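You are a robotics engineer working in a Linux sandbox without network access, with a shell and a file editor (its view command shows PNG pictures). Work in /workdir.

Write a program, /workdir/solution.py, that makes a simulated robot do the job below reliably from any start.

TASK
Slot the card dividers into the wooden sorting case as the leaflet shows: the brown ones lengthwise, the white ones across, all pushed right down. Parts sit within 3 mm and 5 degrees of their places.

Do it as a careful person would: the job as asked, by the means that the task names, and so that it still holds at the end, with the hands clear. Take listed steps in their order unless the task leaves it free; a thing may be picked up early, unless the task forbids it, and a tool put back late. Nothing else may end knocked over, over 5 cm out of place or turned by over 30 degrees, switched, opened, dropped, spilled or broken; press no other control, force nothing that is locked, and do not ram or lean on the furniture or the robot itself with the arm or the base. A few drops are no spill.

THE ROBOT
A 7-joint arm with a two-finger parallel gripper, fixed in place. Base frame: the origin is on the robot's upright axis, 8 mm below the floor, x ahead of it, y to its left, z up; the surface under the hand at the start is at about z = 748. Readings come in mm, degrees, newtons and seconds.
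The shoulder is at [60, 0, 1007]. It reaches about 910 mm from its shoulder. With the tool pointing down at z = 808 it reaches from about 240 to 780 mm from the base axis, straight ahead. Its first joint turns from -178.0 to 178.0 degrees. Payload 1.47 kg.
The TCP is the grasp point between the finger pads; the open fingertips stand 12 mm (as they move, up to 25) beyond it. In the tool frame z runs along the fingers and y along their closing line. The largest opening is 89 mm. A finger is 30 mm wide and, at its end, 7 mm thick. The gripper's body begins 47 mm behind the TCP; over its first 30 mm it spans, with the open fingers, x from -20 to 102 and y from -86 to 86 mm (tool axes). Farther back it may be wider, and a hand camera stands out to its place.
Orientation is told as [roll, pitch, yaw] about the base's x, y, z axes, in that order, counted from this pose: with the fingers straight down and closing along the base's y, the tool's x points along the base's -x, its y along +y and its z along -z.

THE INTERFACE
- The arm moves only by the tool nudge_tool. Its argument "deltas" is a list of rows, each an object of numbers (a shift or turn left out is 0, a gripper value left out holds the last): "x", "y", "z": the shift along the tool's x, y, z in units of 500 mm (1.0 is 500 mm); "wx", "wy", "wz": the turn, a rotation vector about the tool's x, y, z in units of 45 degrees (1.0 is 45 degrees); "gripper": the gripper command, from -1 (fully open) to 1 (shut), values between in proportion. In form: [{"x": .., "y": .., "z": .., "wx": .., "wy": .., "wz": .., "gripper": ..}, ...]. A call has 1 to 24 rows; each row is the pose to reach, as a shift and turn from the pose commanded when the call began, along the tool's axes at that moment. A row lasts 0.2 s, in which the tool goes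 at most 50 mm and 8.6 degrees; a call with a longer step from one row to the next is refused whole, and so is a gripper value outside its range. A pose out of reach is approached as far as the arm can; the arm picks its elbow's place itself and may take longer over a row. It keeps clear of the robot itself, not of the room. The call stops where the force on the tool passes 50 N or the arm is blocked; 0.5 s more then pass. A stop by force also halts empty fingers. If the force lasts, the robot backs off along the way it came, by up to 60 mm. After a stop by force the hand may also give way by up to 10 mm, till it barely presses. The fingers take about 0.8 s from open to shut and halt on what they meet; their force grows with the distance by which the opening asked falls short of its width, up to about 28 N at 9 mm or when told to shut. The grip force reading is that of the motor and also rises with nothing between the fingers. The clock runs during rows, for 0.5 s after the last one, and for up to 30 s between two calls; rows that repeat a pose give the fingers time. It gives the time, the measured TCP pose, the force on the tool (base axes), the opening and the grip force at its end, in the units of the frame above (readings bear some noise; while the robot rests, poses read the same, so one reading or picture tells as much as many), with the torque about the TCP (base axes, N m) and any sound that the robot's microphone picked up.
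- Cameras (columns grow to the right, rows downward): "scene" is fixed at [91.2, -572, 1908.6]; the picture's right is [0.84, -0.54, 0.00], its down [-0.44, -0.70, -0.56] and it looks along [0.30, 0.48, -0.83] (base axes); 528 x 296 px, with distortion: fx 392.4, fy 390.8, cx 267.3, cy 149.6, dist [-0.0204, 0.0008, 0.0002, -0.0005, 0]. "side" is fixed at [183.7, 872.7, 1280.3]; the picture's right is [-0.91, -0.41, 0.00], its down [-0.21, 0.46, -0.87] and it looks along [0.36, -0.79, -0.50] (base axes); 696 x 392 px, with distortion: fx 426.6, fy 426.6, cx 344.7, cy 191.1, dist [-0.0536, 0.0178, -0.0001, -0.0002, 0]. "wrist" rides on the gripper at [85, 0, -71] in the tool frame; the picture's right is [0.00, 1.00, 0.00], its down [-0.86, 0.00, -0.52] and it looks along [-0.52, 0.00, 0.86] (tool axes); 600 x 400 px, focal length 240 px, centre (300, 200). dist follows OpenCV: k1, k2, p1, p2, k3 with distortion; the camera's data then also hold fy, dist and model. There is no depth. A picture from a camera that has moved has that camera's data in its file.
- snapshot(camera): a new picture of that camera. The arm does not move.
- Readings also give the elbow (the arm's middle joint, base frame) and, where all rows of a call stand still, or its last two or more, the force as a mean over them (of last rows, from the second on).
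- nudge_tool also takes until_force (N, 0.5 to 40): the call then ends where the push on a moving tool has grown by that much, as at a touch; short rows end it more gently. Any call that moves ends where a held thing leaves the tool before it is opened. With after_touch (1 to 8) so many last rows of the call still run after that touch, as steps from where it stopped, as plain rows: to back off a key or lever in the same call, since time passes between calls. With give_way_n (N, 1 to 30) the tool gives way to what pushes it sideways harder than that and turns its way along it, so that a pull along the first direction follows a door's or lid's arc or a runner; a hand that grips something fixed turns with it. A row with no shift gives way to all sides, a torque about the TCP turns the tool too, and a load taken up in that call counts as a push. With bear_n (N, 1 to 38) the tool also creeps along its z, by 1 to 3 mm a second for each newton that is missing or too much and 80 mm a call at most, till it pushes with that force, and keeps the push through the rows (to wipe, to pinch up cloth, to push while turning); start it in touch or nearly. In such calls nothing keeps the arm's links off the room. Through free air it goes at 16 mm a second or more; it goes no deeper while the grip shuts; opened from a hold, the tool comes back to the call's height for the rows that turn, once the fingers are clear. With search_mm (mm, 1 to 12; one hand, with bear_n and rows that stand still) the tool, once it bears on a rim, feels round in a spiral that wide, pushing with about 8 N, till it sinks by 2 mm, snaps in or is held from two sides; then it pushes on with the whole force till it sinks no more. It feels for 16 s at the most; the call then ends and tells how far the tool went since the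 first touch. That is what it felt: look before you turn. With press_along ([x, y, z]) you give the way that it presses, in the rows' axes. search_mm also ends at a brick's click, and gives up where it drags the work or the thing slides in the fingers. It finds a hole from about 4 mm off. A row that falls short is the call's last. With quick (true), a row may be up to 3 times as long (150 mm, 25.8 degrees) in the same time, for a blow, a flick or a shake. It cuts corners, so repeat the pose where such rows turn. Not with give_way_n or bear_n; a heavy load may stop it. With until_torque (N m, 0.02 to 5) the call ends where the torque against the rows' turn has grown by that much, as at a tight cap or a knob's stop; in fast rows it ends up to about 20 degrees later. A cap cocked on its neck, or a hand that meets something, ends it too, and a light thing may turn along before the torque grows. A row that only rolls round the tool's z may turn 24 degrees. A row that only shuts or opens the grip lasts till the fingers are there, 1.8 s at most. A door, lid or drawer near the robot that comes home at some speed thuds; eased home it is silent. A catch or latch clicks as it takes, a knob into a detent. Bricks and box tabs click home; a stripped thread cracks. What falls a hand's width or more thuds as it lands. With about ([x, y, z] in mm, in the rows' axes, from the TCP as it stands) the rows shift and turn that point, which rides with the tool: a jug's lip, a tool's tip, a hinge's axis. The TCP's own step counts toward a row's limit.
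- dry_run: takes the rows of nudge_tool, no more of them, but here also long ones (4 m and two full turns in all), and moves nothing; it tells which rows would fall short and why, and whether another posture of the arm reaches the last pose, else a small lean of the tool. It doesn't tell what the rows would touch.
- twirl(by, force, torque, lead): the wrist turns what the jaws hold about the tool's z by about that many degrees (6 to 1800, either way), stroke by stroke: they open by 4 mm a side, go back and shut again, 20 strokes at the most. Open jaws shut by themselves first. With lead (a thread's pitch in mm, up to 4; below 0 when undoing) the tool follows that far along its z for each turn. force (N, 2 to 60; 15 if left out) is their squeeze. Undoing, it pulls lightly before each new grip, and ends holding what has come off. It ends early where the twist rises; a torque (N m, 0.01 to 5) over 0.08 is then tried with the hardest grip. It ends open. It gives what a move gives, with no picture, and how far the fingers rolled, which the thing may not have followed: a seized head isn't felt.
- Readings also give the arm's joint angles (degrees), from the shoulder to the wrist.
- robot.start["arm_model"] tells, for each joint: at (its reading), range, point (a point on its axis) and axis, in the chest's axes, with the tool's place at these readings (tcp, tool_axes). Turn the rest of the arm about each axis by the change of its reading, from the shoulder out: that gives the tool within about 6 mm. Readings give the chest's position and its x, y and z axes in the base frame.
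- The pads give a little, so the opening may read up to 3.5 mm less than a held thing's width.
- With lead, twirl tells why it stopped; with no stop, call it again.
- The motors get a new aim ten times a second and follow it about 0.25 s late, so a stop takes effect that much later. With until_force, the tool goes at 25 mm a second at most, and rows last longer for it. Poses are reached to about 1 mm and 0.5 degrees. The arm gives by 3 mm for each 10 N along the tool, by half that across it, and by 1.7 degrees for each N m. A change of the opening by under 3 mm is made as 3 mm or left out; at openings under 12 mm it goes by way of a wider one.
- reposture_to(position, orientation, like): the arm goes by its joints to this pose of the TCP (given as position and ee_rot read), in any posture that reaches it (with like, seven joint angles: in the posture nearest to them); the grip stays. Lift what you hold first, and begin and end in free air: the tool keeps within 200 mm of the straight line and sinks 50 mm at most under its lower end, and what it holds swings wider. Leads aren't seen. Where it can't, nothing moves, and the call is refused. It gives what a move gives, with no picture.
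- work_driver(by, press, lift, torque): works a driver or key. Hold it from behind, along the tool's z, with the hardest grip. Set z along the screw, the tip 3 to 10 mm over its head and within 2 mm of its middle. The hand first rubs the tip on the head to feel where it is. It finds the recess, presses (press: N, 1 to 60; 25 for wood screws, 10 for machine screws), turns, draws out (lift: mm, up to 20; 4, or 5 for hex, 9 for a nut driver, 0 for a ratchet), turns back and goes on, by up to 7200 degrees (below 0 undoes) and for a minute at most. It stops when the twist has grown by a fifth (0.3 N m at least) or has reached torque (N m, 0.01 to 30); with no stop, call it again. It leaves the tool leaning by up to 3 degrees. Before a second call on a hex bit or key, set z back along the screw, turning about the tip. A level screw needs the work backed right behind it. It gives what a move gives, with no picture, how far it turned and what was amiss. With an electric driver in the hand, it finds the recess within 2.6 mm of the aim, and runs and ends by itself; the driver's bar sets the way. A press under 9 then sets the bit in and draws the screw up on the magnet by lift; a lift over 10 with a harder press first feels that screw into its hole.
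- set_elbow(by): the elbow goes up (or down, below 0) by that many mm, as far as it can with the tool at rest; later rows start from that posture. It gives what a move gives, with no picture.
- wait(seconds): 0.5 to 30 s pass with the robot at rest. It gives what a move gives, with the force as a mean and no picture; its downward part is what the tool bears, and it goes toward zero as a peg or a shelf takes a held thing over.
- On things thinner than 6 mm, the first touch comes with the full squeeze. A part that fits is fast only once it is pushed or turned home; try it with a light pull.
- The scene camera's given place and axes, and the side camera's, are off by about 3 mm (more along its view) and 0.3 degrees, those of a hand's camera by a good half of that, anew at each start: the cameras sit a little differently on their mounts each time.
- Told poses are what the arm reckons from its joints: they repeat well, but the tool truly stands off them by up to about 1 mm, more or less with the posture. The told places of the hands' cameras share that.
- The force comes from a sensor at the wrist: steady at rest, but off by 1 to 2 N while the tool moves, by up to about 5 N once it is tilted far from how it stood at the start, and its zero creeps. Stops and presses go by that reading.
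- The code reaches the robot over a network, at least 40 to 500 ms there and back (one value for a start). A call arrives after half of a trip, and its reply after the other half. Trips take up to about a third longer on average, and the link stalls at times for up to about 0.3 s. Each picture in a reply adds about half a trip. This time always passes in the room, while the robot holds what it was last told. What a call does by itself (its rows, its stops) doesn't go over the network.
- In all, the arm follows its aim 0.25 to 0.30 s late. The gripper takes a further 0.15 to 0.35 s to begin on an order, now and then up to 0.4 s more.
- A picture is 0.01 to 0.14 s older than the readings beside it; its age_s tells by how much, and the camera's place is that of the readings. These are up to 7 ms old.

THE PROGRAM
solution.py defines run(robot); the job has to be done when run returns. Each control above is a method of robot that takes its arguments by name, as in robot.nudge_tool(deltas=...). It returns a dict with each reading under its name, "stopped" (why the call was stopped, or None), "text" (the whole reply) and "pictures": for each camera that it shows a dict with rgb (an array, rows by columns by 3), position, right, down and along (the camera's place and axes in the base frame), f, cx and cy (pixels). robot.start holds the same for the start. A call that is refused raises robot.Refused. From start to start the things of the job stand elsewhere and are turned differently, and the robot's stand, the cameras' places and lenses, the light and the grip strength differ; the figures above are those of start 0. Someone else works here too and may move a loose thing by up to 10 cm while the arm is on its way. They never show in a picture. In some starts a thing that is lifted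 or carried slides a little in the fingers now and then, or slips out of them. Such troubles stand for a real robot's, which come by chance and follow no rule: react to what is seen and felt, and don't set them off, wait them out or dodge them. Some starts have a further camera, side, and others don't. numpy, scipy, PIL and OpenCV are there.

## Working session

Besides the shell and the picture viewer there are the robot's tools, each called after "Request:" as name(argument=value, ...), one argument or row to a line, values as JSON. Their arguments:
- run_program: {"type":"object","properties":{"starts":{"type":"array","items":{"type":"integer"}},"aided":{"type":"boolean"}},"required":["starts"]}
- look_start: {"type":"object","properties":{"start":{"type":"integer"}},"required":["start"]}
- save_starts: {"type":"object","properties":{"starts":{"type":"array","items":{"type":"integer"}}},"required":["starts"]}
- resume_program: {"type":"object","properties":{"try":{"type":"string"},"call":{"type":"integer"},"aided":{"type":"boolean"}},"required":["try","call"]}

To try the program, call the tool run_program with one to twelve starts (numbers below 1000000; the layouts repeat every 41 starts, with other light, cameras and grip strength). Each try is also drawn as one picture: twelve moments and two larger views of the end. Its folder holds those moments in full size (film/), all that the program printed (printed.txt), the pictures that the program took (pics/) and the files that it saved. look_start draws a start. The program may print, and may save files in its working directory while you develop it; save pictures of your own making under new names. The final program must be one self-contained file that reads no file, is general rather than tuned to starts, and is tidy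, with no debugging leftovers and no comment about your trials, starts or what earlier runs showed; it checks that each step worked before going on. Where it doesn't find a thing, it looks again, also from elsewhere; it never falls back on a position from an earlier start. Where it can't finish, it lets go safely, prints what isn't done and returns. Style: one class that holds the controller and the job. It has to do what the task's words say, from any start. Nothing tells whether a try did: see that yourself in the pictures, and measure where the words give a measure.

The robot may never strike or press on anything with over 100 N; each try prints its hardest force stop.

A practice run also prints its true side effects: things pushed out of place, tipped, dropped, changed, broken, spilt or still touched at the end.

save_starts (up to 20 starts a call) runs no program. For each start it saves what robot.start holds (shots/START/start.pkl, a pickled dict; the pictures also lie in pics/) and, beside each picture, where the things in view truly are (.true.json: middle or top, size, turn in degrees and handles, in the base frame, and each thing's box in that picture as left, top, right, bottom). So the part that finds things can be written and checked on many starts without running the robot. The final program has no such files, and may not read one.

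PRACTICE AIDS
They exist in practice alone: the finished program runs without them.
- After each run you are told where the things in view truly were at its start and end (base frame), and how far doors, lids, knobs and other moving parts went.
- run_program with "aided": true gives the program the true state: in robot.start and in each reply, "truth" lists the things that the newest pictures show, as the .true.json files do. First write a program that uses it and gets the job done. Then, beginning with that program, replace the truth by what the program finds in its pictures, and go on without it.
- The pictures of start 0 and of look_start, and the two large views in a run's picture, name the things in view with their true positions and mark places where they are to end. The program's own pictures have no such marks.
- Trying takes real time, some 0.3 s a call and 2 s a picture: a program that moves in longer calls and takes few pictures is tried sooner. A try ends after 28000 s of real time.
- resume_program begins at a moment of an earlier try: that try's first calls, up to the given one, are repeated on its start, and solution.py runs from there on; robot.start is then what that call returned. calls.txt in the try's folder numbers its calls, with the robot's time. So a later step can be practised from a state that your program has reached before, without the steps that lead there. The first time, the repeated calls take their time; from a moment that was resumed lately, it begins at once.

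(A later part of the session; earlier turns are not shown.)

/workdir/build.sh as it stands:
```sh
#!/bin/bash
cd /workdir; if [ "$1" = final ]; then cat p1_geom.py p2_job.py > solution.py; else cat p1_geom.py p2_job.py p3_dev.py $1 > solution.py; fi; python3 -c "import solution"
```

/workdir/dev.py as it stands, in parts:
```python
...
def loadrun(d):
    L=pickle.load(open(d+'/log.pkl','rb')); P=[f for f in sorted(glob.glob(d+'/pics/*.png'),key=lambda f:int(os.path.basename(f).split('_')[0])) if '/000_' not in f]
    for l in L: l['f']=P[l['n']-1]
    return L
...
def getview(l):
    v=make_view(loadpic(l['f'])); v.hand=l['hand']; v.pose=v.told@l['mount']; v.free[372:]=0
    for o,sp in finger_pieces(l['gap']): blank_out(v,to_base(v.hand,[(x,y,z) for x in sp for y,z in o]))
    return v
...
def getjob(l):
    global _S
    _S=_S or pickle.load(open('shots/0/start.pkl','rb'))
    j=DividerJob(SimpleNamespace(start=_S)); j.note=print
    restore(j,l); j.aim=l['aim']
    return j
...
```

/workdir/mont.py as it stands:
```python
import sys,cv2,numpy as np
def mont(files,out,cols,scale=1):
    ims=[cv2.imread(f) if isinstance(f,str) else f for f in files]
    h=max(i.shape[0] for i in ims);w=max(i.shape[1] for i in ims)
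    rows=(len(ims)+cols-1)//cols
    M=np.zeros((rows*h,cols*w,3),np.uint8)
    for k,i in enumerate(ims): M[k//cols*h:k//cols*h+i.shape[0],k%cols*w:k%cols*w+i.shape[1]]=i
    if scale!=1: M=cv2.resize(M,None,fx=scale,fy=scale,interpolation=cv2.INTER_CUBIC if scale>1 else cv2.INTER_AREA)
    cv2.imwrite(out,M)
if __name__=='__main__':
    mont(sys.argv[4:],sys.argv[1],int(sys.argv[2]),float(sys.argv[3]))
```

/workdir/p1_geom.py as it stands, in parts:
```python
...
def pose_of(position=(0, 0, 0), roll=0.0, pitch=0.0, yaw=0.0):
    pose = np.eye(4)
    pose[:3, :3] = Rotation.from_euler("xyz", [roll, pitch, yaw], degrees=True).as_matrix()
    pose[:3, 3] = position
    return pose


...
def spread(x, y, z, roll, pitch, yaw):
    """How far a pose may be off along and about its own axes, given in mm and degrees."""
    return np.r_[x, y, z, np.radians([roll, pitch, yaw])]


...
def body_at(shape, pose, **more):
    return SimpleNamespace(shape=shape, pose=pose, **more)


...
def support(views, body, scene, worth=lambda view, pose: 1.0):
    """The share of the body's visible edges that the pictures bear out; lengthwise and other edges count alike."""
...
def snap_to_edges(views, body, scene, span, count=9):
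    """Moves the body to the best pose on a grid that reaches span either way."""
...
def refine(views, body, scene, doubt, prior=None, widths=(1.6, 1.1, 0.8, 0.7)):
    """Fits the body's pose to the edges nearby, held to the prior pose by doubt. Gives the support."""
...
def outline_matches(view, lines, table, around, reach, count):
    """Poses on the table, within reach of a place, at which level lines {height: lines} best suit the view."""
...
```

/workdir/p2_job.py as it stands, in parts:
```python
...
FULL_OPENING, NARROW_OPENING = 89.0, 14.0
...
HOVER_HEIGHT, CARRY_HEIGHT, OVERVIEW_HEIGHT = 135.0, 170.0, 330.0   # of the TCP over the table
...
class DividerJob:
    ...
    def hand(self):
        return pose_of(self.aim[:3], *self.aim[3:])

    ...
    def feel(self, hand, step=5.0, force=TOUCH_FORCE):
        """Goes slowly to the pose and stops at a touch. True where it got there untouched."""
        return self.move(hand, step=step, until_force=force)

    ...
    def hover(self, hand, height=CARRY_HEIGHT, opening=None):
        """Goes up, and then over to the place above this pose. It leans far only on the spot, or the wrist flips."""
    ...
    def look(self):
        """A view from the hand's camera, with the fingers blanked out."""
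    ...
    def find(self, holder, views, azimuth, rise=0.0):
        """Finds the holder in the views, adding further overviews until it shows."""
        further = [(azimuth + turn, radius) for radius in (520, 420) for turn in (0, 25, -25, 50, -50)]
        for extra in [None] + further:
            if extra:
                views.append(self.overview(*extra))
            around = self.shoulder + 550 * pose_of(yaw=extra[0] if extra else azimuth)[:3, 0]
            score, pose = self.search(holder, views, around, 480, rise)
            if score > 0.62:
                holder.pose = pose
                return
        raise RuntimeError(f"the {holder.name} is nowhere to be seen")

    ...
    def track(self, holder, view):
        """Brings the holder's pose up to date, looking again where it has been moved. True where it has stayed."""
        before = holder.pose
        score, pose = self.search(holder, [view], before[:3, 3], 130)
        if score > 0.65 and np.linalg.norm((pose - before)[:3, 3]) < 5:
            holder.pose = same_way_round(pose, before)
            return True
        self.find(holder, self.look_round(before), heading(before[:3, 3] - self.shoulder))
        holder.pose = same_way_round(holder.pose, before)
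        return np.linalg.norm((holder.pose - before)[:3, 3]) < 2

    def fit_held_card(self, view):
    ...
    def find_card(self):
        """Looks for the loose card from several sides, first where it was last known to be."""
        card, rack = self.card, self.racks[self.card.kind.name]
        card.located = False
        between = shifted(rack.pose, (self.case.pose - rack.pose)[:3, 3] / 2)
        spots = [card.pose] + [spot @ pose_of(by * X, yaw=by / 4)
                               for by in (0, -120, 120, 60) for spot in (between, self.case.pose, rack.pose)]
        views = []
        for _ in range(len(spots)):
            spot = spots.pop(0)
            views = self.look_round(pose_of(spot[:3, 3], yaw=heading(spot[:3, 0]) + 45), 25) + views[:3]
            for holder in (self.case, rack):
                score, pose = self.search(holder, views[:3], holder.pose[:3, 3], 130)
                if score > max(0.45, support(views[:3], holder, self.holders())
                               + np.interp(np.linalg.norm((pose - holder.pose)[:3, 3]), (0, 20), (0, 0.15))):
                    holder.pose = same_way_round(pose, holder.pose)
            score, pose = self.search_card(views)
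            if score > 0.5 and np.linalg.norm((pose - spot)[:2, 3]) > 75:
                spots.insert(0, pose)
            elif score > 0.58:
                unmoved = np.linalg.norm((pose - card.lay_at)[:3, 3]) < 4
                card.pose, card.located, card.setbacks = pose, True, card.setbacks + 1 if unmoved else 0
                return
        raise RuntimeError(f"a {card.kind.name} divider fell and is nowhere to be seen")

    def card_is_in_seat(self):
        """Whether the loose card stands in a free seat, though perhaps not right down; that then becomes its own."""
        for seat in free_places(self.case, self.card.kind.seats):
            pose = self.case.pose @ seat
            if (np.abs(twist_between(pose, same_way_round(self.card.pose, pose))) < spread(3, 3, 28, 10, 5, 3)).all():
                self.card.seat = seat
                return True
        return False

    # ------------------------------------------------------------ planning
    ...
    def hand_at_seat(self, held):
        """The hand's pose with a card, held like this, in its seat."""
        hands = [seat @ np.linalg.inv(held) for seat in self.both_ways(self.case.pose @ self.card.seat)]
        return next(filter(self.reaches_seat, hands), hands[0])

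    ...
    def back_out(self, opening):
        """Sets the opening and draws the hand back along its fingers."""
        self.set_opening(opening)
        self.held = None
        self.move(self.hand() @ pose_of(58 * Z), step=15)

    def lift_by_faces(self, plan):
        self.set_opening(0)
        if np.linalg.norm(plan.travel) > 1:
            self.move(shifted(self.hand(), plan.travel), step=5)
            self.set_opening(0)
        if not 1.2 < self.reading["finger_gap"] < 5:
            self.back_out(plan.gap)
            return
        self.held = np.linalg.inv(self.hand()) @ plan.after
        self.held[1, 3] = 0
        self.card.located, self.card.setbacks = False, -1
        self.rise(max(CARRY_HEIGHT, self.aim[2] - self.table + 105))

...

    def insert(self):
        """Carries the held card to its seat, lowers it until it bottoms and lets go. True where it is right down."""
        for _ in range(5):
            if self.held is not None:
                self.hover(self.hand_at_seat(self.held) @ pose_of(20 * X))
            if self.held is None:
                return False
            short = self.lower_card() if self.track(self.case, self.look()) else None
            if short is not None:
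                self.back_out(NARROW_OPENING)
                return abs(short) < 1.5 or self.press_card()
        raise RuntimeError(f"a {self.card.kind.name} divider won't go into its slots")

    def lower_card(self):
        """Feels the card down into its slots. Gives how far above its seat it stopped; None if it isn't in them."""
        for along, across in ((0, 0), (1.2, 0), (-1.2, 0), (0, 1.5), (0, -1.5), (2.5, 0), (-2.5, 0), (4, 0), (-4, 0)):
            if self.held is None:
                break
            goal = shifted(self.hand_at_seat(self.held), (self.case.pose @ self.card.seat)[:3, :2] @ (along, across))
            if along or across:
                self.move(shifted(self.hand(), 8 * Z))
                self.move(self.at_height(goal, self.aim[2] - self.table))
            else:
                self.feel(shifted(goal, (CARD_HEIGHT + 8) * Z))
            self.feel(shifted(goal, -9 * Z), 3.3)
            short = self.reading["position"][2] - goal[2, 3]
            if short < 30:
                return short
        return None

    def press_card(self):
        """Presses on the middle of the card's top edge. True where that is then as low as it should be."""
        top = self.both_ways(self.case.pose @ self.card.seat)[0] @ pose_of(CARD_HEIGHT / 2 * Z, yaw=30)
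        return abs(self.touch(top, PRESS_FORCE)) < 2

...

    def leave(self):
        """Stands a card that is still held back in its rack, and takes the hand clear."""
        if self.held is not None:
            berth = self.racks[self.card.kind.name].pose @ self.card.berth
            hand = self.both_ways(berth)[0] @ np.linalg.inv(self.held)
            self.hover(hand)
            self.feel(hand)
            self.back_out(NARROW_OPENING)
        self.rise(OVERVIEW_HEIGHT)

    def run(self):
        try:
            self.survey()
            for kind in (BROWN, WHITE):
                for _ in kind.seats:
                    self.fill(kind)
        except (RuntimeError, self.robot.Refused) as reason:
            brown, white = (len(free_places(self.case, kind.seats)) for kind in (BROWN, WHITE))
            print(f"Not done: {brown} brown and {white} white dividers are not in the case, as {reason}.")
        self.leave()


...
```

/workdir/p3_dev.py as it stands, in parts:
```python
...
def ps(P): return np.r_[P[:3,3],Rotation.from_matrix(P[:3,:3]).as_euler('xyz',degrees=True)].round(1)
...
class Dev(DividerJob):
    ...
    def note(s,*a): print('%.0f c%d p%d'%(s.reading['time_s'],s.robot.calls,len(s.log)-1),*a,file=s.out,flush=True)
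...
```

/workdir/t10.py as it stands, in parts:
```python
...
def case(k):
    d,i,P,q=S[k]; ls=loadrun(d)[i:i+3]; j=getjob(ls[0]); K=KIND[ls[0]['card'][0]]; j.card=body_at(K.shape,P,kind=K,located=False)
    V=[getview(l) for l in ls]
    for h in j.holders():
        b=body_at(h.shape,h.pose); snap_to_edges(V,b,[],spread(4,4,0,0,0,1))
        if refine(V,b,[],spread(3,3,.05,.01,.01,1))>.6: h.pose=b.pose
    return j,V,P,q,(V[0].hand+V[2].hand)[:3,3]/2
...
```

Request:
run_program(
  starts=[33,34,35,36,37,38,39,41,42,43],
)

```text
start 33: the program ran to its end; ended at 478 s after 276 calls; force stops 0; side effects: none; picture: runs/030_start33/film.png
truly, at the start (base frame, mm): wooden sorting case middle [391.0, 452.0, 771.0], turned 43.0 degrees; long divider middle [185.0, 740.0, 785.0], turned 26.0 degrees; long divider middle [203.0, 704.0, 785.0], turned 26.0 degrees; long divider middle [220.0, 668.0, 785.0], turned 26.0 degrees; long divider middle [238.0, 632.0, 785.0], turned 26.0 degrees; short divider middle [575.0, 337.0, 785.0], turned 36.0 degrees; short divider middle [598.0, 306.0, 785.0], turned 36.0 degrees; short divider middle [620.0, 275.0, 785.0], turned 36.0 degrees; short divider middle [643.0, 245.0, 785.0], turned 36.0 degrees; short divider middle [665.0, 214.0, 785.0], turned 36.0 degrees; short divider middle [688.0, 184.0, 785.0], turned 36.0 degrees; long divider rack middle [211.0, 686.0, 760.0], turned -64.0 degrees
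truly, at the end (base frame, mm): wooden sorting case middle [392.0, 453.0, 771.0], turned 43.0 degrees; long divider middle [433.0, 410.0, 783.0], turned 43.0 degrees; long divider middle [406.0, 440.0, 783.0], turned 43.0 degrees; long divider middle [379.0, 469.0, 783.0], turned 43.0 degrees; long divider middle [352.0, 498.0, 783.0], turned 43.0 degrees; short divider middle [319.0, 386.0, 783.0], turned 132.0 degrees; short divider middle [348.0, 414.0, 783.0], turned 133.0 degrees; short divider middle [378.0, 441.0, 783.0], turned 133.0 degrees; short divider middle [408.0, 468.0, 783.0], turned 133.0 degrees; short divider middle [436.0, 495.0, 783.0], turned 133.0 degrees; short divider middle [467.0, 522.0, 783.0], turned 133.0 degrees; divider leaflet middle [733.0, 644.0, 879.0], turned -61.0 degrees; short divider rack middle [631.0, 260.0, 760.0], turned -53.0 degrees

start 34: the program ran to its end; ended at 439 s after 266 calls; force stops 0; side effects: none; picture: runs/030_start34/film.png
truly, at the start (base frame, mm): wooden sorting case middle [392.0, 470.0, 764.0], turned 66.0 degrees; long divider middle [170.0, 699.0, 778.0], turned 47.0 degrees; long divider middle [199.0, 672.0, 778.0], turned 47.0 degrees; long divider middle [228.0, 644.0, 778.0], turned 47.0 degrees; long divider middle [257.0, 617.0, 778.0], turned 47.0 degrees; short divider middle [584.0, 355.0, 778.0], turned 37.0 degrees; short divider middle [607.0, 325.0, 778.0], turned 37.0 degrees; short divider middle [630.0, 295.0, 778.0], turned 37.0 degrees; short divider middle [653.0, 264.0, 778.0], turned 37.0 degrees; short divider middle [676.0, 234.0, 778.0], turned 37.0 degrees; short divider middle [699.0, 204.0, 778.0], turned 37.0 degrees; long divider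 rack middle [214.0, 658.0, 753.0], turned -43.0 degrees
truly, at the end (base frame, mm): wooden sorting case middle [392.0, 471.0, 764.0], turned 66.0 degrees; long divider middle [447.0, 445.0, 776.0], turned 66.0 degrees; long divider middle [410.0, 462.0, 776.0], turned 66.0 degrees; long divider middle [374.0, 479.0, 776.0], turned 66.0 degrees; long divider middle [337.0, 495.0, 776.0], turned 66.0 degrees; short divider middle [351.0, 379.0, 776.0], turned -24.0 degrees; short divider middle [367.0, 416.0, 776.0], turned -24.0 degrees; short divider middle [383.0, 452.0, 776.0], turned -24.0 degrees; short divider middle [401.0, 489.0, 776.0], turned -24.0 degrees; short divider middle [417.0, 524.0, 776.0], turned -24.0 degrees; short divider middle [433.0, 561.0, 776.0], turned -25.0 degrees; long divider rack middle [213.0, 658.0, 753.0], turned -43.0 degrees; divider leaflet middle [757.0, 608.0, 872.0], turned -42.0 degrees

start 35: the program ran to its end; ended at 539 s after 311 calls; force stops 0; side effects: none; picture: runs/030_start35/film.png
truly, at the start (base frame, mm): wooden sorting case middle [386.0, 458.0, 763.0], turned -131.0 degrees; long divider middle [219.0, 738.0, 777.0], turned 30.0 degrees; long divider middle [239.0, 703.0, 777.0], turned 30.0 degrees; long divider middle [259.0, 668.0, 777.0], turned 30.0 degrees; long divider middle [279.0, 634.0, 777.0], turned 30.0 degrees; short divider middle [514.0, 251.0, 777.0], turned 48.0 degrees; short divider middle [542.0, 225.0, 777.0], turned 48.0 degrees; short divider middle [570.0, 200.0, 777.0], turned 48.0 degrees; short divider middle [598.0, 174.0, 777.0], turned 48.0 degrees; short divider middle [626.0, 149.0, 777.0], turned 48.0 degrees; short divider middle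 [654.0, 123.0, 777.0], turned 48.0 degrees; short divider rack middle [584.0, 187.0, 752.0], turned -42.0 degrees
truly, at the end (base frame, mm): wooden sorting case middle [386.0, 459.0, 763.0], turned -131.0 degrees; long divider middle [432.0, 421.0, 775.0], turned 49.0 degrees; long divider middle [402.0, 447.0, 775.0], turned 49.0 degrees; long divider middle [372.0, 473.0, 775.0], turned 49.0 degrees; long divider middle [341.0, 499.0, 775.0], turned 49.0 degrees; short divider middle [321.0, 384.0, 775.0], turned 139.0 degrees; short divider middle [347.0, 414.0, 775.0], turned 139.0 degrees; short divider middle [373.0, 445.0, 775.0], turned 139.0 degrees; short divider middle [399.0, 475.0, 775.0], turned 139.0 degrees; short divider middle [426.0, 505.0, 775.0], turned 139.0 degrees; short divider middle [452.0, 536.0, 775.0], turned 139.0 degrees; divider leaflet middle [658.0, 643.0, 871.0], turned -48.0 degrees; long divider rack middle [252.0, 674.0, 752.0], turned -59.0 degrees

start 36: the program ran to its end; ended at 443 s after 284 calls; force stops 0; side effects: none; picture: runs/030_start36/film.png
truly, at the start (base frame, mm): wooden sorting case middle [400.0, 442.0, 770.0], turned -56.0 degrees; long divider middle [184.0, 710.0, 784.0], turned 47.0 degrees; long divider middle [213.0, 682.0, 784.0], turned 47.0 degrees; long divider middle [242.0, 655.0, 784.0], turned 47.0 degrees; long divider middle [271.0, 627.0, 784.0], turned 47.0 degrees; short divider middle [550.0, 287.0, 784.0], turned 35.0 degrees; short divider middle [572.0, 256.0, 784.0], turned 35.0 degrees; short divider middle [593.0, 225.0, 784.0], turned 35.0 degrees; short divider middle [615.0, 194.0, 784.0], turned 35.0 degrees; short divider middle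 [636.0, 162.0, 784.0], turned 35.0 degrees; short divider middle [658.0, 131.0, 784.0], turned 35.0 degrees; long divider rack middle [228.0, 669.0, 759.0], turned -43.0 degrees
truly, at the end (base frame, mm): wooden sorting case middle [400.0, 442.0, 770.0], turned -56.0 degrees; long divider middle [450.0, 477.0, 782.0], turned 124.0 degrees; long divider middle [417.0, 455.0, 782.0], turned 124.0 degrees; long divider middle [384.0, 432.0, 782.0], turned 124.0 degrees; long divider middle [351.0, 409.0, 782.0], turned 124.0 degrees; short divider middle [457.0, 360.0, 782.0], turned 35.0 degrees; short divider middle [435.0, 393.0, 782.0], turned 35.0 degrees; short divider middle [412.0, 426.0, 782.0], turned 35.0 degrees; short divider middle [390.0, 460.0, 782.0], turned 35.0 degrees; short divider middle [367.0, 493.0, 782.0], turned 35.0 degrees; short divider middle [344.0, 526.0, 782.0], turned 35.0 degrees; long divider rack middle [228.0, 669.0, 759.0], turned -44.0 degrees

start 37: the program ran to its end; ended at 571 s after 328 calls; force stops 0; side effects: none; picture: runs/030_start37/film.png
truly, at the start (base frame, mm): wooden sorting case middle [308.0, 488.0, 762.0], turned -50.0 degrees; long divider middle [64.0, 748.0, 776.0], turned 25.0 degrees; long divider middle [80.0, 712.0, 776.0], turned 25.0 degrees; long divider middle [97.0, 675.0, 776.0], turned 25.0 degrees; long divider middle [114.0, 639.0, 776.0], turned 25.0 degrees; short divider middle [397.0, 309.0, 776.0], turned 43.0 degrees; short divider middle [423.0, 281.0, 776.0], turned 43.0 degrees; short divider middle [449.0, 253.0, 776.0], turned 43.0 degrees; short divider middle [474.0, 225.0, 776.0], turned 43.0 degrees; short divider middle [500.0, 197.0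, 776.0], turned 43.0 degrees; short divider middle [526.0, 169.0, 776.0], turned 43.0 degrees; short divider rack middle [462.0, 239.0, 751.0], turned -47.0 degrees; divider leaflet middle [545.0, 594.0, 870.0], turned -51.0 degrees
truly, at the end (base frame, mm): wooden sorting case middle [308.0, 487.0, 762.0], turned -50.0 degrees; long divider middle [355.0, 525.0, 774.0], turned -51.0 degrees; long divider middle [324.0, 500.0, 774.0], turned 129.0 degrees; long divider middle [293.0, 475.0, 774.0], turned 129.0 degrees; long divider middle [262.0, 449.0, 774.0], turned 129.0 degrees; short divider middle [372.0, 410.0, 774.0], turned 39.0 degrees; short divider middle [347.0, 441.0, 774.0], turned 39.0 degrees; short divider middle [321.0, 471.0, 774.0], turned 39.0 degrees; short divider middle [296.0, 502.0, 774.0], turned 39.0 degrees; short divider middle [270.0, 533.0, 774.0], turned 39.0 degrees; short divider middle [245.0, 564.0, 774.0], turned 39.0 degrees; long divider rack middle [89.0, 692.0, 751.0], turned -65.0 degrees; divider leaflet middle [545.0, 594.0, 870.0], turned -51.0 degrees

start 38: the program ran to its end; ended at 498 s after 278 calls; force stops 0; side effects: none; picture: runs/030_start38/film.png
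truly, at the start (base frame, mm): wooden sorting case middle [449.0, 381.0, 762.0], turned -57.0 degrees; long divider middle [283.0, 669.0, 776.0], turned 37.0 degrees; long divider middle [307.0, 637.0, 776.0], turned 37.0 degrees; long divider middle [331.0, 605.0, 776.0], turned 37.0 degrees; long divider middle [355.0, 573.0, 776.0], turned 37.0 degrees; short divider middle [596.0, 231.0, 776.0], turned 44.0 degrees; short divider middle [623.0, 204.0, 776.0], turned 44.0 degrees; short divider middle [649.0, 177.0, 776.0], turned 44.0 degrees; short divider middle [676.0, 150.0, 776.0], turned 44.0 degrees; short divider middle [703.0, 123.0, 776.0], turned 44.0 degrees; short divider middle [729.0, 96.0, 776.0], turned 44.0 degrees; short divider rack middle [663.0, 164.0, 751.0], turned -46.0 degrees; divider leaflet middle [730.0, 583.0, 869.0], turned -60.0 degrees
truly, at the end (base frame, mm): wooden sorting case middle [447.0, 382.0, 762.0], turned -57.0 degrees; long divider middle [497.0, 415.0, 774.0], turned 123.0 degrees; long divider middle [463.0, 394.0, 774.0], turned 123.0 degrees; long divider middle [429.0, 372.0, 774.0], turned 123.0 degrees; long divider middle [395.0, 350.0, 774.0], turned 123.0 degrees; short divider middle [500.0, 298.0, 774.0], turned 33.0 degrees; short divider middle [479.0, 332.0, 774.0], turned 33.0 degrees; short divider middle [457.0, 365.0, 774.0], turned 33.0 degrees; short divider middle [435.0, 399.0, 774.0], turned 33.0 degrees; short divider middle [413.0, 433.0, 774.0], turned 33.0 degrees; short divider middle [392.0, 467.0, 774.0], turned 33.0 degrees; long divider rack middle [318.0, 622.0, 751.0], turned -54.0 degrees; divider leaflet middle [730.0, 583.0, 869.0], turned -60.0 degrees

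start 39: the program ran to its end; ended at 503 s after 272 calls; force stops 0; side effects: none; picture: runs/030_start39/film.png
truly, at the start (base frame, mm): wooden sorting case middle [569.0, 270.0, 760.0], turned -177.0 degrees; long divider middle [483.0, 574.0, 774.0], turned 20.0 degrees; long divider middle [497.0, 536.0, 774.0], turned 20.0 degrees; long divider middle [510.0, 498.0, 774.0], turned 20.0 degrees; long divider middle [524.0, 461.0, 774.0], turned 20.0 degrees; short divider middle [627.0, 5.0, 774.0], turned -17.0 degrees; short divider middle [615.0, -32.0, 774.0], turned -17.0 degrees; short divider middle [604.0, -68.0, 774.0], turned -17.0 degrees; short divider middle [593.0, -104.0, 774.0], turned -17.0 degrees; short divider middle [581.0, -141.0, 774.0], turned -17.0 degrees; short divider middle [570.0, -177.0, 774.0], turned -17.0 degrees; short divider rack middle [598.0, -86.0, 749.0], turned -107.0 degrees
truly, at the end (base frame, mm): wooden sorting case middle [570.0, 270.0, 760.0], turned -177.0 degrees; long divider middle [572.0, 210.0, 772.0], turned 3.0 degrees; long divider middle [570.0, 250.0, 772.0], turned 3.0 degrees; long divider middle [568.0, 290.0, 772.0], turned 3.0 degrees; long divider middle [566.0, 330.0, 772.0], turned 3.0 degrees; short divider middle [469.0, 264.0, 772.0], turned 93.0 degrees; short divider middle [509.0, 268.0, 772.0], turned 93.0 degrees; short divider middle [549.0, 269.0, 772.0], turned 94.0 degrees; short divider middle [588.0, 272.0, 772.0], turned 93.0 degrees; short divider middle [629.0, 273.0, 772.0], turned 93.0 degrees; short divider middle [669.0, 276.0, 772.0], turned 93.0 degrees; divider leaflet middle [892.0, 194.0, 867.0], turned -73.0 degrees; long divider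 rack middle [503.0, 518.0, 749.0], turned -70.0 degrees

start 41: the program ran to its end; ended at 464 s after 281 calls; force stops 0; side effects: none; picture: runs/030_start41/film.png
truly, at the start (base frame, mm): wooden sorting case middle [501.0, 130.0, 765.0], turned -5.0 degrees; long divider middle [504.0, 484.0, 779.0], turned -5.0 degrees; long divider middle [500.0, 445.0, 779.0], turned -5.0 degrees; long divider middle [497.0, 405.0, 779.0], turned -5.0 degrees; long divider middle [494.0, 365.0, 779.0], turned -5.0 degrees; short divider middle [486.0, -79.0, 779.0], turned 11.0 degrees; short divider middle [494.0, -116.0, 779.0], turned 11.0 degrees; short divider middle [501.0, -153.0, 779.0], turned 11.0 degrees; short divider middle [509.0, -190.0, 779.0], turned 11.0 degrees; short divider middle [516.0, -228.0, 779.0], turned 11.0 degrees; short divider middle [524.0, -265.0, 779.0], turned 11.0 degrees; short divider rack middle [505.0, -172.0, 754.0], turned -79.0 degrees; divider leaflet middle [805.0, 93.0, 872.0], turned -90.0 degrees
truly, at the end (base frame, mm): wooden sorting case middle [501.0, 130.0, 765.0], turned -5.0 degrees; long divider middle [507.0, 189.0, 777.0], turned -5.0 degrees; long divider middle [504.0, 149.0, 777.0], turned -5.0 degrees; long divider middle [501.0, 109.0, 777.0], turned -5.0 degrees; long divider middle [497.0, 70.0, 777.0], turned -5.0 degrees; short divider middle [602.0, 121.0, 777.0], turned 85.0 degrees; short divider middle [562.0, 124.0, 777.0], turned 85.0 degrees; short divider middle [522.0, 128.0, 777.0], turned 85.0 degrees; short divider middle [483.0, 131.0, 777.0], turned 85.0 degrees; short divider middle [443.0, 135.0, 777.0], turned 85.0 degrees; short divider middle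 [403.0, 138.0, 777.0], turned 85.0 degrees

start 42: the program ran to its end; ended at 443 s after 282 calls; force stops 0; side effects: none; picture: runs/030_start42/film.png
truly, at the start (base frame, mm): wooden sorting case middle [349.0, 438.0, 765.0], turned -38.0 degrees; long divider middle [81.0, 655.0, 779.0], turned 45.0 degrees; long divider middle [109.0, 627.0, 779.0], turned 45.0 degrees; long divider middle [137.0, 598.0, 779.0], turned 45.0 degrees; long divider middle [165.0, 570.0, 779.0], turned 45.0 degrees; short divider middle [502.0, 271.0, 779.0], turned 47.0 degrees; short divider middle [530.0, 245.0, 779.0], turned 47.0 degrees; short divider middle [558.0, 219.0, 779.0], turned 47.0 degrees; short divider middle [585.0, 193.0, 779.0], turned 47.0 degrees; short divider middle [613.0, 167.0, 779.0], turned 47.0 degrees; short divider middle [641.0, 141.0, 779.0], turned 47.0 degrees; long divider rack middle [123.0, 612.0, 754.0], turned -45.0 degrees
truly, at the end (base frame, mm): wooden sorting case middle [349.0, 439.0, 765.0], turned -38.0 degrees; long divider middle [385.0, 486.0, 777.0], turned 142.0 degrees; long divider middle [360.0, 455.0, 777.0], turned 142.0 degrees; long divider middle [335.0, 424.0, 777.0], turned 142.0 degrees; long divider middle [310.0, 392.0, 777.0], turned 142.0 degrees; short divider middle [426.0, 377.0, 777.0], turned 52.0 degrees; short divider middle [395.0, 402.0, 777.0], turned 52.0 degrees; short divider middle [364.0, 427.0, 777.0], turned 52.0 degrees; short divider middle [332.0, 452.0, 777.0], turned 52.0 degrees; short divider middle [301.0, 477.0, 777.0], turned 52.0 degrees; short divider middle [269.0, 501.0, 777.0], turned 52.0 degrees; long divider rack middle [123.0, 612.0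, 754.0], turned -45.0 degrees; divider leaflet middle [583.0, 556.0, 872.0], turned -41.0 degrees

start 43: the program ran to its end; ended at 455 s after 289 calls; force stops 0; side effects: none; picture: runs/030_start43/film.png
truly, at the start (base frame, mm): wooden sorting case middle [269.0, 493.0, 764.0], turned -54.0 degrees; long divider middle [28.0, 726.0, 778.0], turned 38.0 degrees; long divider middle [53.0, 694.0, 778.0], turned 38.0 degrees; long divider middle [78.0, 663.0, 778.0], turned 38.0 degrees; long divider middle [102.0, 632.0, 778.0], turned 38.0 degrees; short divider middle [396.0, 290.0, 778.0], turned 59.0 degrees; short divider middle [428.0, 270.0, 778.0], turned 59.0 degrees; short divider middle [460.0, 250.0, 778.0], turned 59.0 degrees; short divider middle [493.0, 230.0, 778.0], turned 59.0 degrees; short divider middle [525.0, 211.0, 778.0], turned 59.0 degrees; short divider middle [558.0, 191.0, 778.0], turned 59.0 degrees; long divider rack middle [65.0, 679.0, 753.0], turned -52.0 degrees
truly, at the end (base frame, mm): wooden sorting case middle [268.0, 495.0, 764.0], turned -54.0 degrees; long divider middle [317.0, 531.0, 776.0], turned 126.0 degrees; long divider middle [284.0, 508.0, 776.0], turned 126.0 degrees; long divider middle [252.0, 484.0, 776.0], turned 126.0 degrees; long divider middle [219.0, 461.0, 776.0], turned 126.0 degrees; short divider middle [326.0, 415.0, 776.0], turned 36.0 degrees; short divider middle [303.0, 447.0, 776.0], turned 36.0 degrees; short divider middle [280.0, 480.0, 776.0], turned 36.0 degrees; short divider middle [256.0, 512.0, 776.0], turned 36.0 degrees; short divider middle [233.0, 545.0, 776.0], turned 36.0 degrees; short divider middle [210.0, 577.0, 776.0], turned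 36.0 degrees; long divider rack middle [65.0, 679.0, 753.0], turned -51.0 degrees; divider leaflet middle [530.0, 611.0, 872.0], turned -49.0 degrees
```

```bash
cd /workdir && python3 rep.py 030
```

```text
030_start33 low 0.69 search brown rack 1 0.69 [-0.3 -0.1 0 0 0 0] 0.2s | faces 14.0 [35.1 0 5.1 0 12 0] | lowered 6.0 [6] | lowered 7.9 [8] | END 10 leaflet 1 nofollow 0
030_start34 low 0.84 END 10 leaflet 1 nofollow 0
030_start35 low 0.75 lowered -0.5 [41, 41, 0] | lowered -0.7 [39, 41, -1] | faces 14.0 [25.1 0 5.1 0 12 0] 
 c117 p15 >> row 7: the held thing left the too [197.9, 726.4, 873.8] [-0.1, 12.4, -149.8] | b 0.76 [39 -4 0] err | faces 14.0 [45.1 0 5.1 0 12 0] | lowered 5.3 [5] | lowered 1.7 [2] | lowered 2.2 [2] | END 10 leaflet 1 nofollow 0
030_start36 low 0.67 lowered 1.8 [2] | search brown rack 1 0.68 [0 0.3 0 0 0 -0.1] 0.2s | search brown rack 1 0.67 [0 0 0 0 0 0] 0.2s | lowered -0.2 [38, 0] | lowered 2.4 [2] | lowered 2.6 [3] | END 10 leaflet 1 nofollow 0
030_start37 low 0.73 c38 p6 >> row 7: the held thing left the too [182.6, 550.0, 907.6] [0.2, 0.3, -109.7] | b 0.76 [27 47 -2] err | faces 14.0 [75.1 0 22.1 0 12 0] | lowered 2.2 [2] | faces 14.0 [18.4 0 4.2 0 -20 -180] | lowered 20.0 [20] 
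 c192 p24 >> row 7: the held thing left the too [422.0, 280.2, 872.5] [-0.2, 0.1, -137.6] | w 0.82 [40 0 0] err | lowered -1.8 [-2] | END 10 leaflet 1 nofollow 0
030_start38 low 0.81 lowered 4.0 [4] | lowered -0.6 [35, 41, -1] | END 10 leaflet 1 nofollow 0
030_start39 low 0.71 lowered 2.2 [2] | JOINTS [17 22 -31 108 14 53 -4] | JOINTS [16 23 -35 108 16 53 -9] | JOINTS [13 23 -36 108 17 54 -14] | END 10 leaflet 1 nofollow 0
030_start41 low 0.8 lowered -0.2 [40, 0] | lowered 1.9 [2] | lowered 1.6 [2] | END 10 leaflet 1 nofollow 0
030_start42 low 0.83 lowered 4.2 [4] | JOINTS [62 17 -33 114 12 52 -24] | JOINTS [57 20 -32 110 13 53 -28] | lowered 1.9 [2] | lowered 2.9 [3] | END 10 leaflet 1 nofollow 0
030_start43 low 0.68 lowered -0.3 [42, 41, 0] | search brown rack 1 0.68 [-0.1 0 0 0 0 0.1] 0.2s | lowered 2.5 [2] | lowered 26.9 [39, 27] | lowered 3.6 [4] | END 10 leaflet 1 nofollow 0
```

View /workdir/runs/030_start37/film.png

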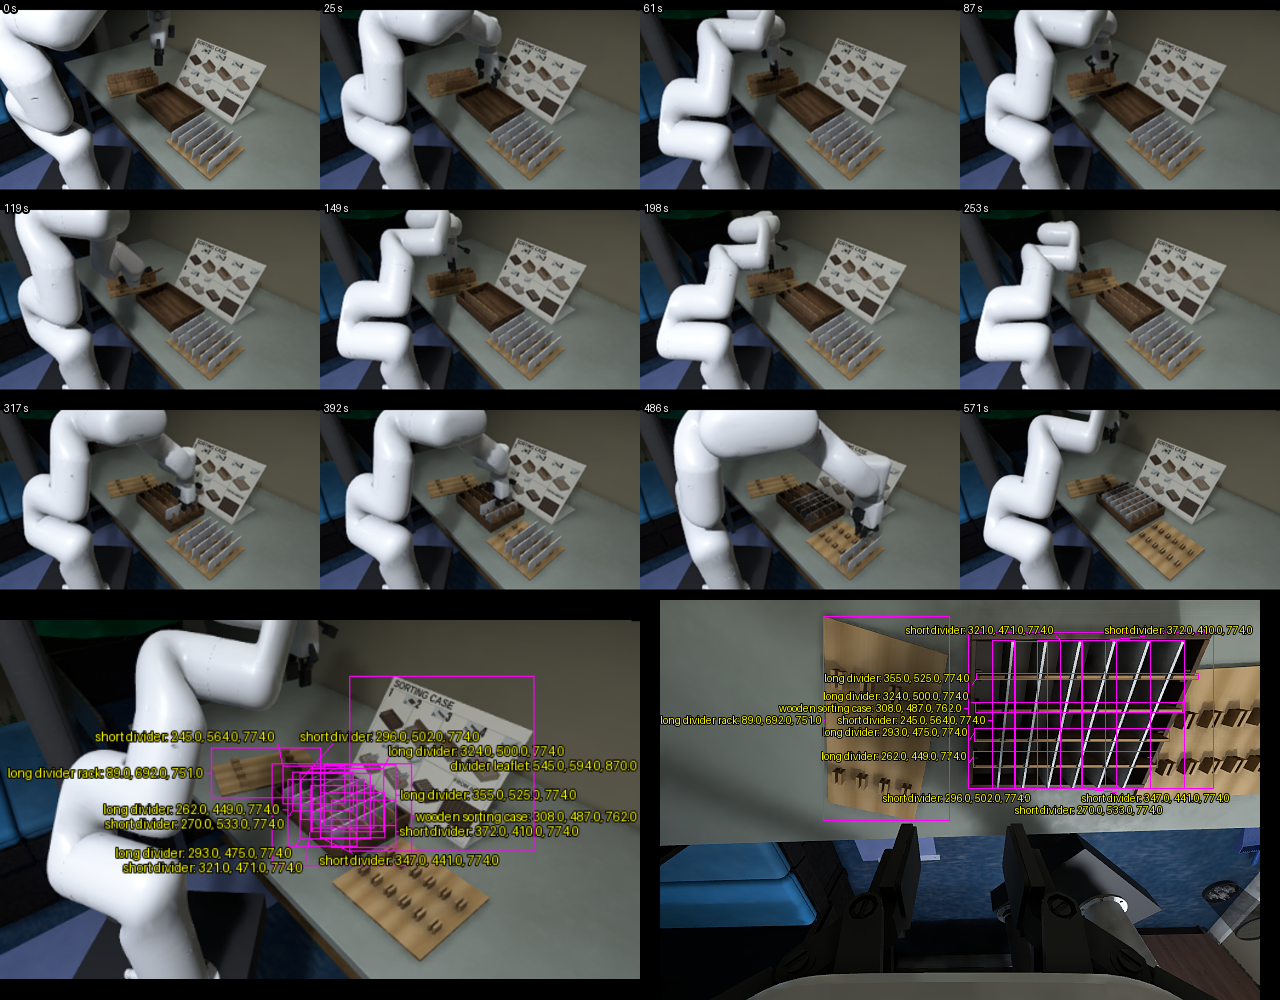

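```bash
cd /workdir; cp p1_geom.py p1_ok.py; cp p2_job.py p2_ok.py; python3 - <<'P'
import glob,re,numpy as np,collections
S=collections.defaultdict(list)
for f in sorted(glob.glob('runs/0[123]*/dev.txt')):
    if f[5:8] not in('010','011','013','014','024','030'): continue
    for l in open(f):
        m=re.match(r'\S+ \S+ p(\d+) search (case|brown rack|white rack) (\d+) (\d\.\d+)',l)
        if m:
            k=(m[2],'survey'+m[1] if int(m[1])<=5 else 'n'+m[3]); S[k].append((float(m[4]),f[5:-8]))
for k,v in sorted(S.items()):
    v.sort()
    if len(v)>3: print(k,len(v),v[:3],v[len(v)//2][0])
P
```

```text
('brown rack', 'n1') 131 [(0.67, '030_start36'), (0.68, '014_start28'), (0.68, '030_start36')] 0.82
('brown rack', 'n3') 68 [(0.56, '014_start28'), (0.57, '014_start28'), (0.57, '014_start28')] 0.8
('brown rack', 'survey5') 35 [(0.71, '030_start36'), (0.75, '030_start39'), (0.75, '030_start43')] 0.83
('case', 'n1') 587 [(0.41, '024_start31'), (0.72, '030_start36'), (0.72, '030_start36')] 0.82
('case', 'n3') 143 [(0.41, '024_start31'), (0.44, '024_start29'), (0.47, '024_start32')] 0.75
('case', 'survey2') 35 [(0.65, '024_start31'), (0.71, '024_start30'), (0.72, '011_start23')] 0.8
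('case', 'survey5') 35 [(0.53, '011_start23'), (0.54, '013_start17'), (0.55, '010_start5')] 0.64
('white rack', 'n1') 171 [(0.74, '030_start36'), (0.75, '011_start16'), (0.75, '011_start16')] 0.83
('white rack', 'n3') 72 [(0.47, '024_start29'), (0.47, '024_start29'), (0.47, '024_start29')] 0.75
('white rack', 'survey5') 35 [(0.7, '030_start36'), (0.73, '030_start39'), (0.74, '011_start16')] 0.83
```

```bash
cd /workdir && cat > t11.py <<'P'
from dev import *
import sys
R=sorted(glob.glob('runs/030*')+glob.glob('runs/024*'))[int(sys.argv[1])::2]
for d in R:
    L=loadrun(d); j=getjob(L[6]); out=[]
    for h,ls,rise in ((j.case,L[:3],16),(j.racks['brown'],L[:6],0),(j.racks['white'],L[:6],0)):
        if not rise:
            for l in ls: l['mount']=L[6]['mount']
        vs=[getview(l) for l in ls]; T=[]
        for v in vs[:3]:
            for pose in outline_matches(v,h.lines,742 if rise else j.table,j.case.pose[:3,3],480,6)+[h.pose@pose_of(40*w) for w in (X,Y,-Y)]:
                t=body_at(h.shape,pose)
                snap_to_edges([v],t,[],spread(7,7,rise,0,0,7/3),7 if rise else 9); refine([v],t,[],spread(3,3,rise+.05,.01,.01,1),widths=(1.4,.9,.7))
                T.append((support(vs,t,[]),np.linalg.norm((t.pose-h.pose)[:2,3])))
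        T=np.array(T); out.append([round(T[(T[:,1]>=a)&(T[:,1]<b),0].max(initial=0),2) for a,b in ((0,12),(12,130),(130,9999))])
    print(d[5:],np.array(out).tolist())
P
python3 t11.py 0 & python3 t11.py 1; wait
```

```text
024_start29 [[0.79, 0.4, 0.28], [0.8, 0.64, 0.41], [0.76, 0.56, 0.27]]
024_start31 [[0.65, 0.4, 0.3], [0.82, 0.67, 0.41], [0.81, 0.63, 0.32]]
030_start33 [[0.76, 0.39, 0.24], [0.77, 0.62, 0.4], [0.77, 0.56, 0.18]]
030_start35 [[0.77, 0.43, 0.28], [0.83, 0.68, 0.42], [0.84, 0.6, 0.3]]
030_start37 [[0.8, 0.47, 0.3], [0.82, 0.64, 0.42], [0.8, 0.63, 0.39]]
030_start39 [[0.75, 0.38, 0.23], [0.74, 0.6, 0.38], [0.73, 0.55, 0.33]]
030_start42 [[0.83, 0.49, 0.34], [0.88, 0.71, 0.49], [0.9, 0.64, 0.46]]
024_start30 [[0.71, 0.41, 0.27], [0.79, 0.64, 0.4], [0.8, 0.58, 0.27]]
024_start32 [[0.82, 0.47, 0.29], [0.84, 0.7, 0.44], [0.84, 0.63, 0.36]]
030_start34 [[0.83, 0.49, 0.29], [0.88, 0.69, 0.46], [0.86, 0.65, 0.31]]
030_start36 [[0.74, 0.4, 0.23], [0.7, 0.57, 0.34], [0.71, 0.51, 0.3]]
030_start38 [[0.86, 0.5, 0.28], [0.85, 0.69, 0.41], [0.83, 0.63, 0.28]]
030_start41 [[0.78, 0.45, 0.32], [0.86, 0.71, 0.45], [0.86, 0.62, 0.32]]
030_start43 [[0.72, 0.37, 0.28], [0.73, 0.57, 0.39], [0.73, 0.53, 0.34]]
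```

```bash
cd /workdir && python3 - <<'P'
s=open('p2_job.py').read()
def rep(a,b):
    global s
    assert s.count(a)==1,a
    s=s.replace(a,b)
rep("        for extra in [None] + further:","        for count, extra in enumerate([None] + further):")
rep("            if score > 0.62:","            if score > max(0.62 - 0.04 * count, 0.48):")
rep("(0, 20), (0, 0.15))","(0, 20), (0, 0.1))")
rep('''looking again where it has been moved. True where it has stayed."""''','''looking round where it has been moved. True where it has stayed."""''')
rep("if score > 0.65 and np.linalg","if score > 0.52 and np.linalg")
rep("        return np.linalg.norm((holder.pose - before)[:3, 3]) < 2\n","        return False\n")
rep("""        self.card.located, self.card.setbacks = False, -1
""","""        self.card.taken_at, self.card.located, self.card.setbacks = self.hand(), False, -1
""")
a=s.index("    def insert(self):"); b=s.index("    def lower_card(self):")
s=s[:a]+'''    def insert(self):
        """Carries the held card to its seat, lowers it until it bottoms and lets go. True where it is right down."""
        for _ in range(3):
            if self.held is not None:
                self.hover(self.hand_at_seat(self.held) @ pose_of(20 * X))
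            if self.held is None:
                return False
            short = self.lower_card() if self.track(self.case, self.look()) else None
            if short is not None and (short > -4 or self.track(self.case, self.look())):
                self.back_out(NARROW_OPENING)
                return abs(short) < 1.5 or self.press_card()
        self.put_back()
        return False

    def put_back(self):
        """Sets a card that is still held down where it was taken up."""
        if self.held is not None:
            self.hover(self.card.taken_at)
            self.feel(self.card.taken_at)
            self.back_out(NARROW_OPENING)

'''+s[b:]
a=s.index("    def leave(self):"); b=s.index("    def run(self):")
s=s[:a]+'''    def leave(self):
        """Lets go of everything and takes the hand clear."""
        try:
            self.put_back()
            self.rise(OVERVIEW_HEIGHT)
        except (RuntimeError, self.robot.Refused) as reason:
            print(f"The hand could not be taken clear, as {reason}.")

'''+s[b:]
open('p2_job.py','w').write(s)
P
cat > x6.py <<'P'
class Mover(Dev):
    """Falsifies believed poses, as if the things had been moved."""
    def jolt(s,h,by=None):
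        if by is None: a=s.rng.uniform(0,7); by=pose_of(s.rng.uniform(40,100)*np.array([np.cos(a),np.sin(a),0]),yaw=s.rng.uniform(-20,20))
        h.pose=h.pose@by; s.note('JOLT',h.name,ps(by).round())
    def choose_card(s,kind):
        if not hasattr(s,'rng'): s.rng=np.random.default_rng(int(abs(s.robot.start['position'][1]*10))+1)
        n=len(s.case.cards); r=s.racks[kind.name]; s.late=n in(2,8)
        if n in(0,5): s.jolt(r)
        super().choose_card(kind)
        if n in(0,4): s.jolt(s.case)
        if n in(1,3,6,7):
            s.jolt(r,pose_of(50*X) if n in(3,7) else None); s.card.pose=r.pose@s.card.berth
    def lower_card(s):
        if s.late: s.late=False; s.jolt(s.case)
        return super().lower_card()
_run=run
def run(robot): _run(robot,Mover)
P
./build.sh x6.py
```

```text
(no output)
```

Request:
run_program(
  starts=[34,41,42],
  aided=true,
)

```text
start 34: the program ran to its end; ended at 853 s after 527 calls; force stops 0; side effects: none; picture: runs/031_start34/film.png
truly, at the start (base frame, mm): wooden sorting case middle [392.0, 470.0, 764.0], turned 66.0 degrees; long divider middle [170.0, 699.0, 778.0], turned 47.0 degrees; long divider middle [199.0, 672.0, 778.0], turned 47.0 degrees; long divider middle [228.0, 644.0, 778.0], turned 47.0 degrees; long divider middle [257.0, 617.0, 778.0], turned 47.0 degrees; short divider middle [584.0, 355.0, 778.0], turned 37.0 degrees; short divider middle [607.0, 325.0, 778.0], turned 37.0 degrees; short divider middle [630.0, 295.0, 778.0], turned 37.0 degrees; short divider middle [653.0, 264.0, 778.0], turned 37.0 degrees; short divider middle [676.0, 234.0, 778.0], turned 37.0 degrees; short divider middle [699.0, 204.0, 778.0], turned 37.0 degrees; long divider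 rack middle [214.0, 658.0, 753.0], turned -43.0 degrees
truly, at the end (base frame, mm): wooden sorting case middle [392.0, 471.0, 764.0], turned 65.0 degrees; long divider middle [446.0, 446.0, 776.0], turned 65.0 degrees; long divider middle [410.0, 463.0, 776.0], turned 65.0 degrees; long divider middle [373.0, 480.0, 776.0], turned 65.0 degrees; long divider middle [337.0, 497.0, 776.0], turned 65.0 degrees; short divider middle [349.0, 381.0, 776.0], turned -25.0 degrees; short divider middle [367.0, 417.0, 776.0], turned -25.0 degrees; short divider middle [383.0, 453.0, 776.0], turned -25.0 degrees; short divider middle [400.0, 490.0, 776.0], turned -25.0 degrees; short divider middle [417.0, 526.0, 776.0], turned -25.0 degrees; short divider middle [433.0, 562.0, 776.0], turned -25.0 degrees; long divider rack middle [213.0, 658.0, 753.0], turned -43.0 degrees; divider leaflet middle [757.0, 608.0, 872.0], turned -42.0 degrees

start 41: the program ran to its end; ended at 934 s after 574 calls; force stops 0; side effects: none; picture: runs/031_start41/film.png
truly, at the start (base frame, mm): wooden sorting case middle [501.0, 130.0, 765.0], turned -5.0 degrees; long divider middle [504.0, 484.0, 779.0], turned -5.0 degrees; long divider middle [500.0, 445.0, 779.0], turned -5.0 degrees; long divider middle [497.0, 405.0, 779.0], turned -5.0 degrees; long divider middle [494.0, 365.0, 779.0], turned -5.0 degrees; short divider middle [486.0, -79.0, 779.0], turned 11.0 degrees; short divider middle [494.0, -116.0, 779.0], turned 11.0 degrees; short divider middle [501.0, -153.0, 779.0], turned 11.0 degrees; short divider middle [509.0, -190.0, 779.0], turned 11.0 degrees; short divider middle [516.0, -228.0, 779.0], turned 11.0 degrees; short divider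 middle [524.0, -265.0, 779.0], turned 11.0 degrees; short divider rack middle [505.0, -172.0, 754.0], turned -79.0 degrees; divider leaflet middle [805.0, 93.0, 872.0], turned -90.0 degrees
truly, at the end (base frame, mm): wooden sorting case middle [404.0, 137.0, 765.0], turned -5.0 degrees; long divider middle [410.0, 197.0, 777.0], turned -5.0 degrees; long divider middle [406.0, 157.0, 777.0], turned -5.0 degrees; long divider middle [403.0, 117.0, 777.0], turned -5.0 degrees; long divider middle [399.0, 77.0, 777.0], turned -5.0 degrees; short divider middle [504.0, 128.0, 777.0], turned 85.0 degrees; short divider middle [465.0, 132.0, 777.0], turned 85.0 degrees; short divider middle [425.0, 135.0, 777.0], turned 85.0 degrees; short divider middle [385.0, 139.0, 777.0], turned 85.0 degrees; short divider middle [345.0, 143.0, 777.0], turned 85.0 degrees; short divider middle [304.0, 146.0, 777.0], turned 85.0 degrees

start 42: the program ran to its end; ended at 842 s after 546 calls; force stops 0; side effects: none; picture: runs/031_start42/film.png
truly, at the start (base frame, mm): wooden sorting case middle [349.0, 438.0, 765.0], turned -38.0 degrees; long divider middle [81.0, 655.0, 779.0], turned 45.0 degrees; long divider middle [109.0, 627.0, 779.0], turned 45.0 degrees; long divider middle [137.0, 598.0, 779.0], turned 45.0 degrees; long divider middle [165.0, 570.0, 779.0], turned 45.0 degrees; short divider middle [502.0, 271.0, 779.0], turned 47.0 degrees; short divider middle [530.0, 245.0, 779.0], turned 47.0 degrees; short divider middle [558.0, 219.0, 779.0], turned 47.0 degrees; short divider middle [585.0, 193.0, 779.0], turned 47.0 degrees; short divider middle [613.0, 167.0, 779.0], turned 47.0 degrees; short divider middle [641.0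, 141.0, 779.0], turned 47.0 degrees; long divider rack middle [123.0, 612.0, 754.0], turned -45.0 degrees
truly, at the end (base frame, mm): wooden sorting case middle [350.0, 440.0, 765.0], turned -39.0 degrees; long divider middle [388.0, 486.0, 777.0], turned 141.0 degrees; long divider middle [362.0, 455.0, 777.0], turned 141.0 degrees; long divider middle [337.0, 424.0, 777.0], turned 141.0 degrees; long divider middle [312.0, 393.0, 777.0], turned 141.0 degrees; short divider middle [428.0, 377.0, 777.0], turned 51.0 degrees; short divider middle [397.0, 402.0, 777.0], turned 50.0 degrees; short divider middle [366.0, 427.0, 777.0], turned 50.0 degrees; short divider middle [334.0, 453.0, 777.0], turned 50.0 degrees; short divider middle [303.0, 477.0, 777.0], turned 51.0 degrees; short divider middle [272.0, 502.0, 777.0], turned 51.0 degrees; long divider rack middle [123.0, 613.0, 754.0], turned -45.0 degrees; divider leaflet middle [583.0, 556.0, 872.0], turned -41.0 degrees
```

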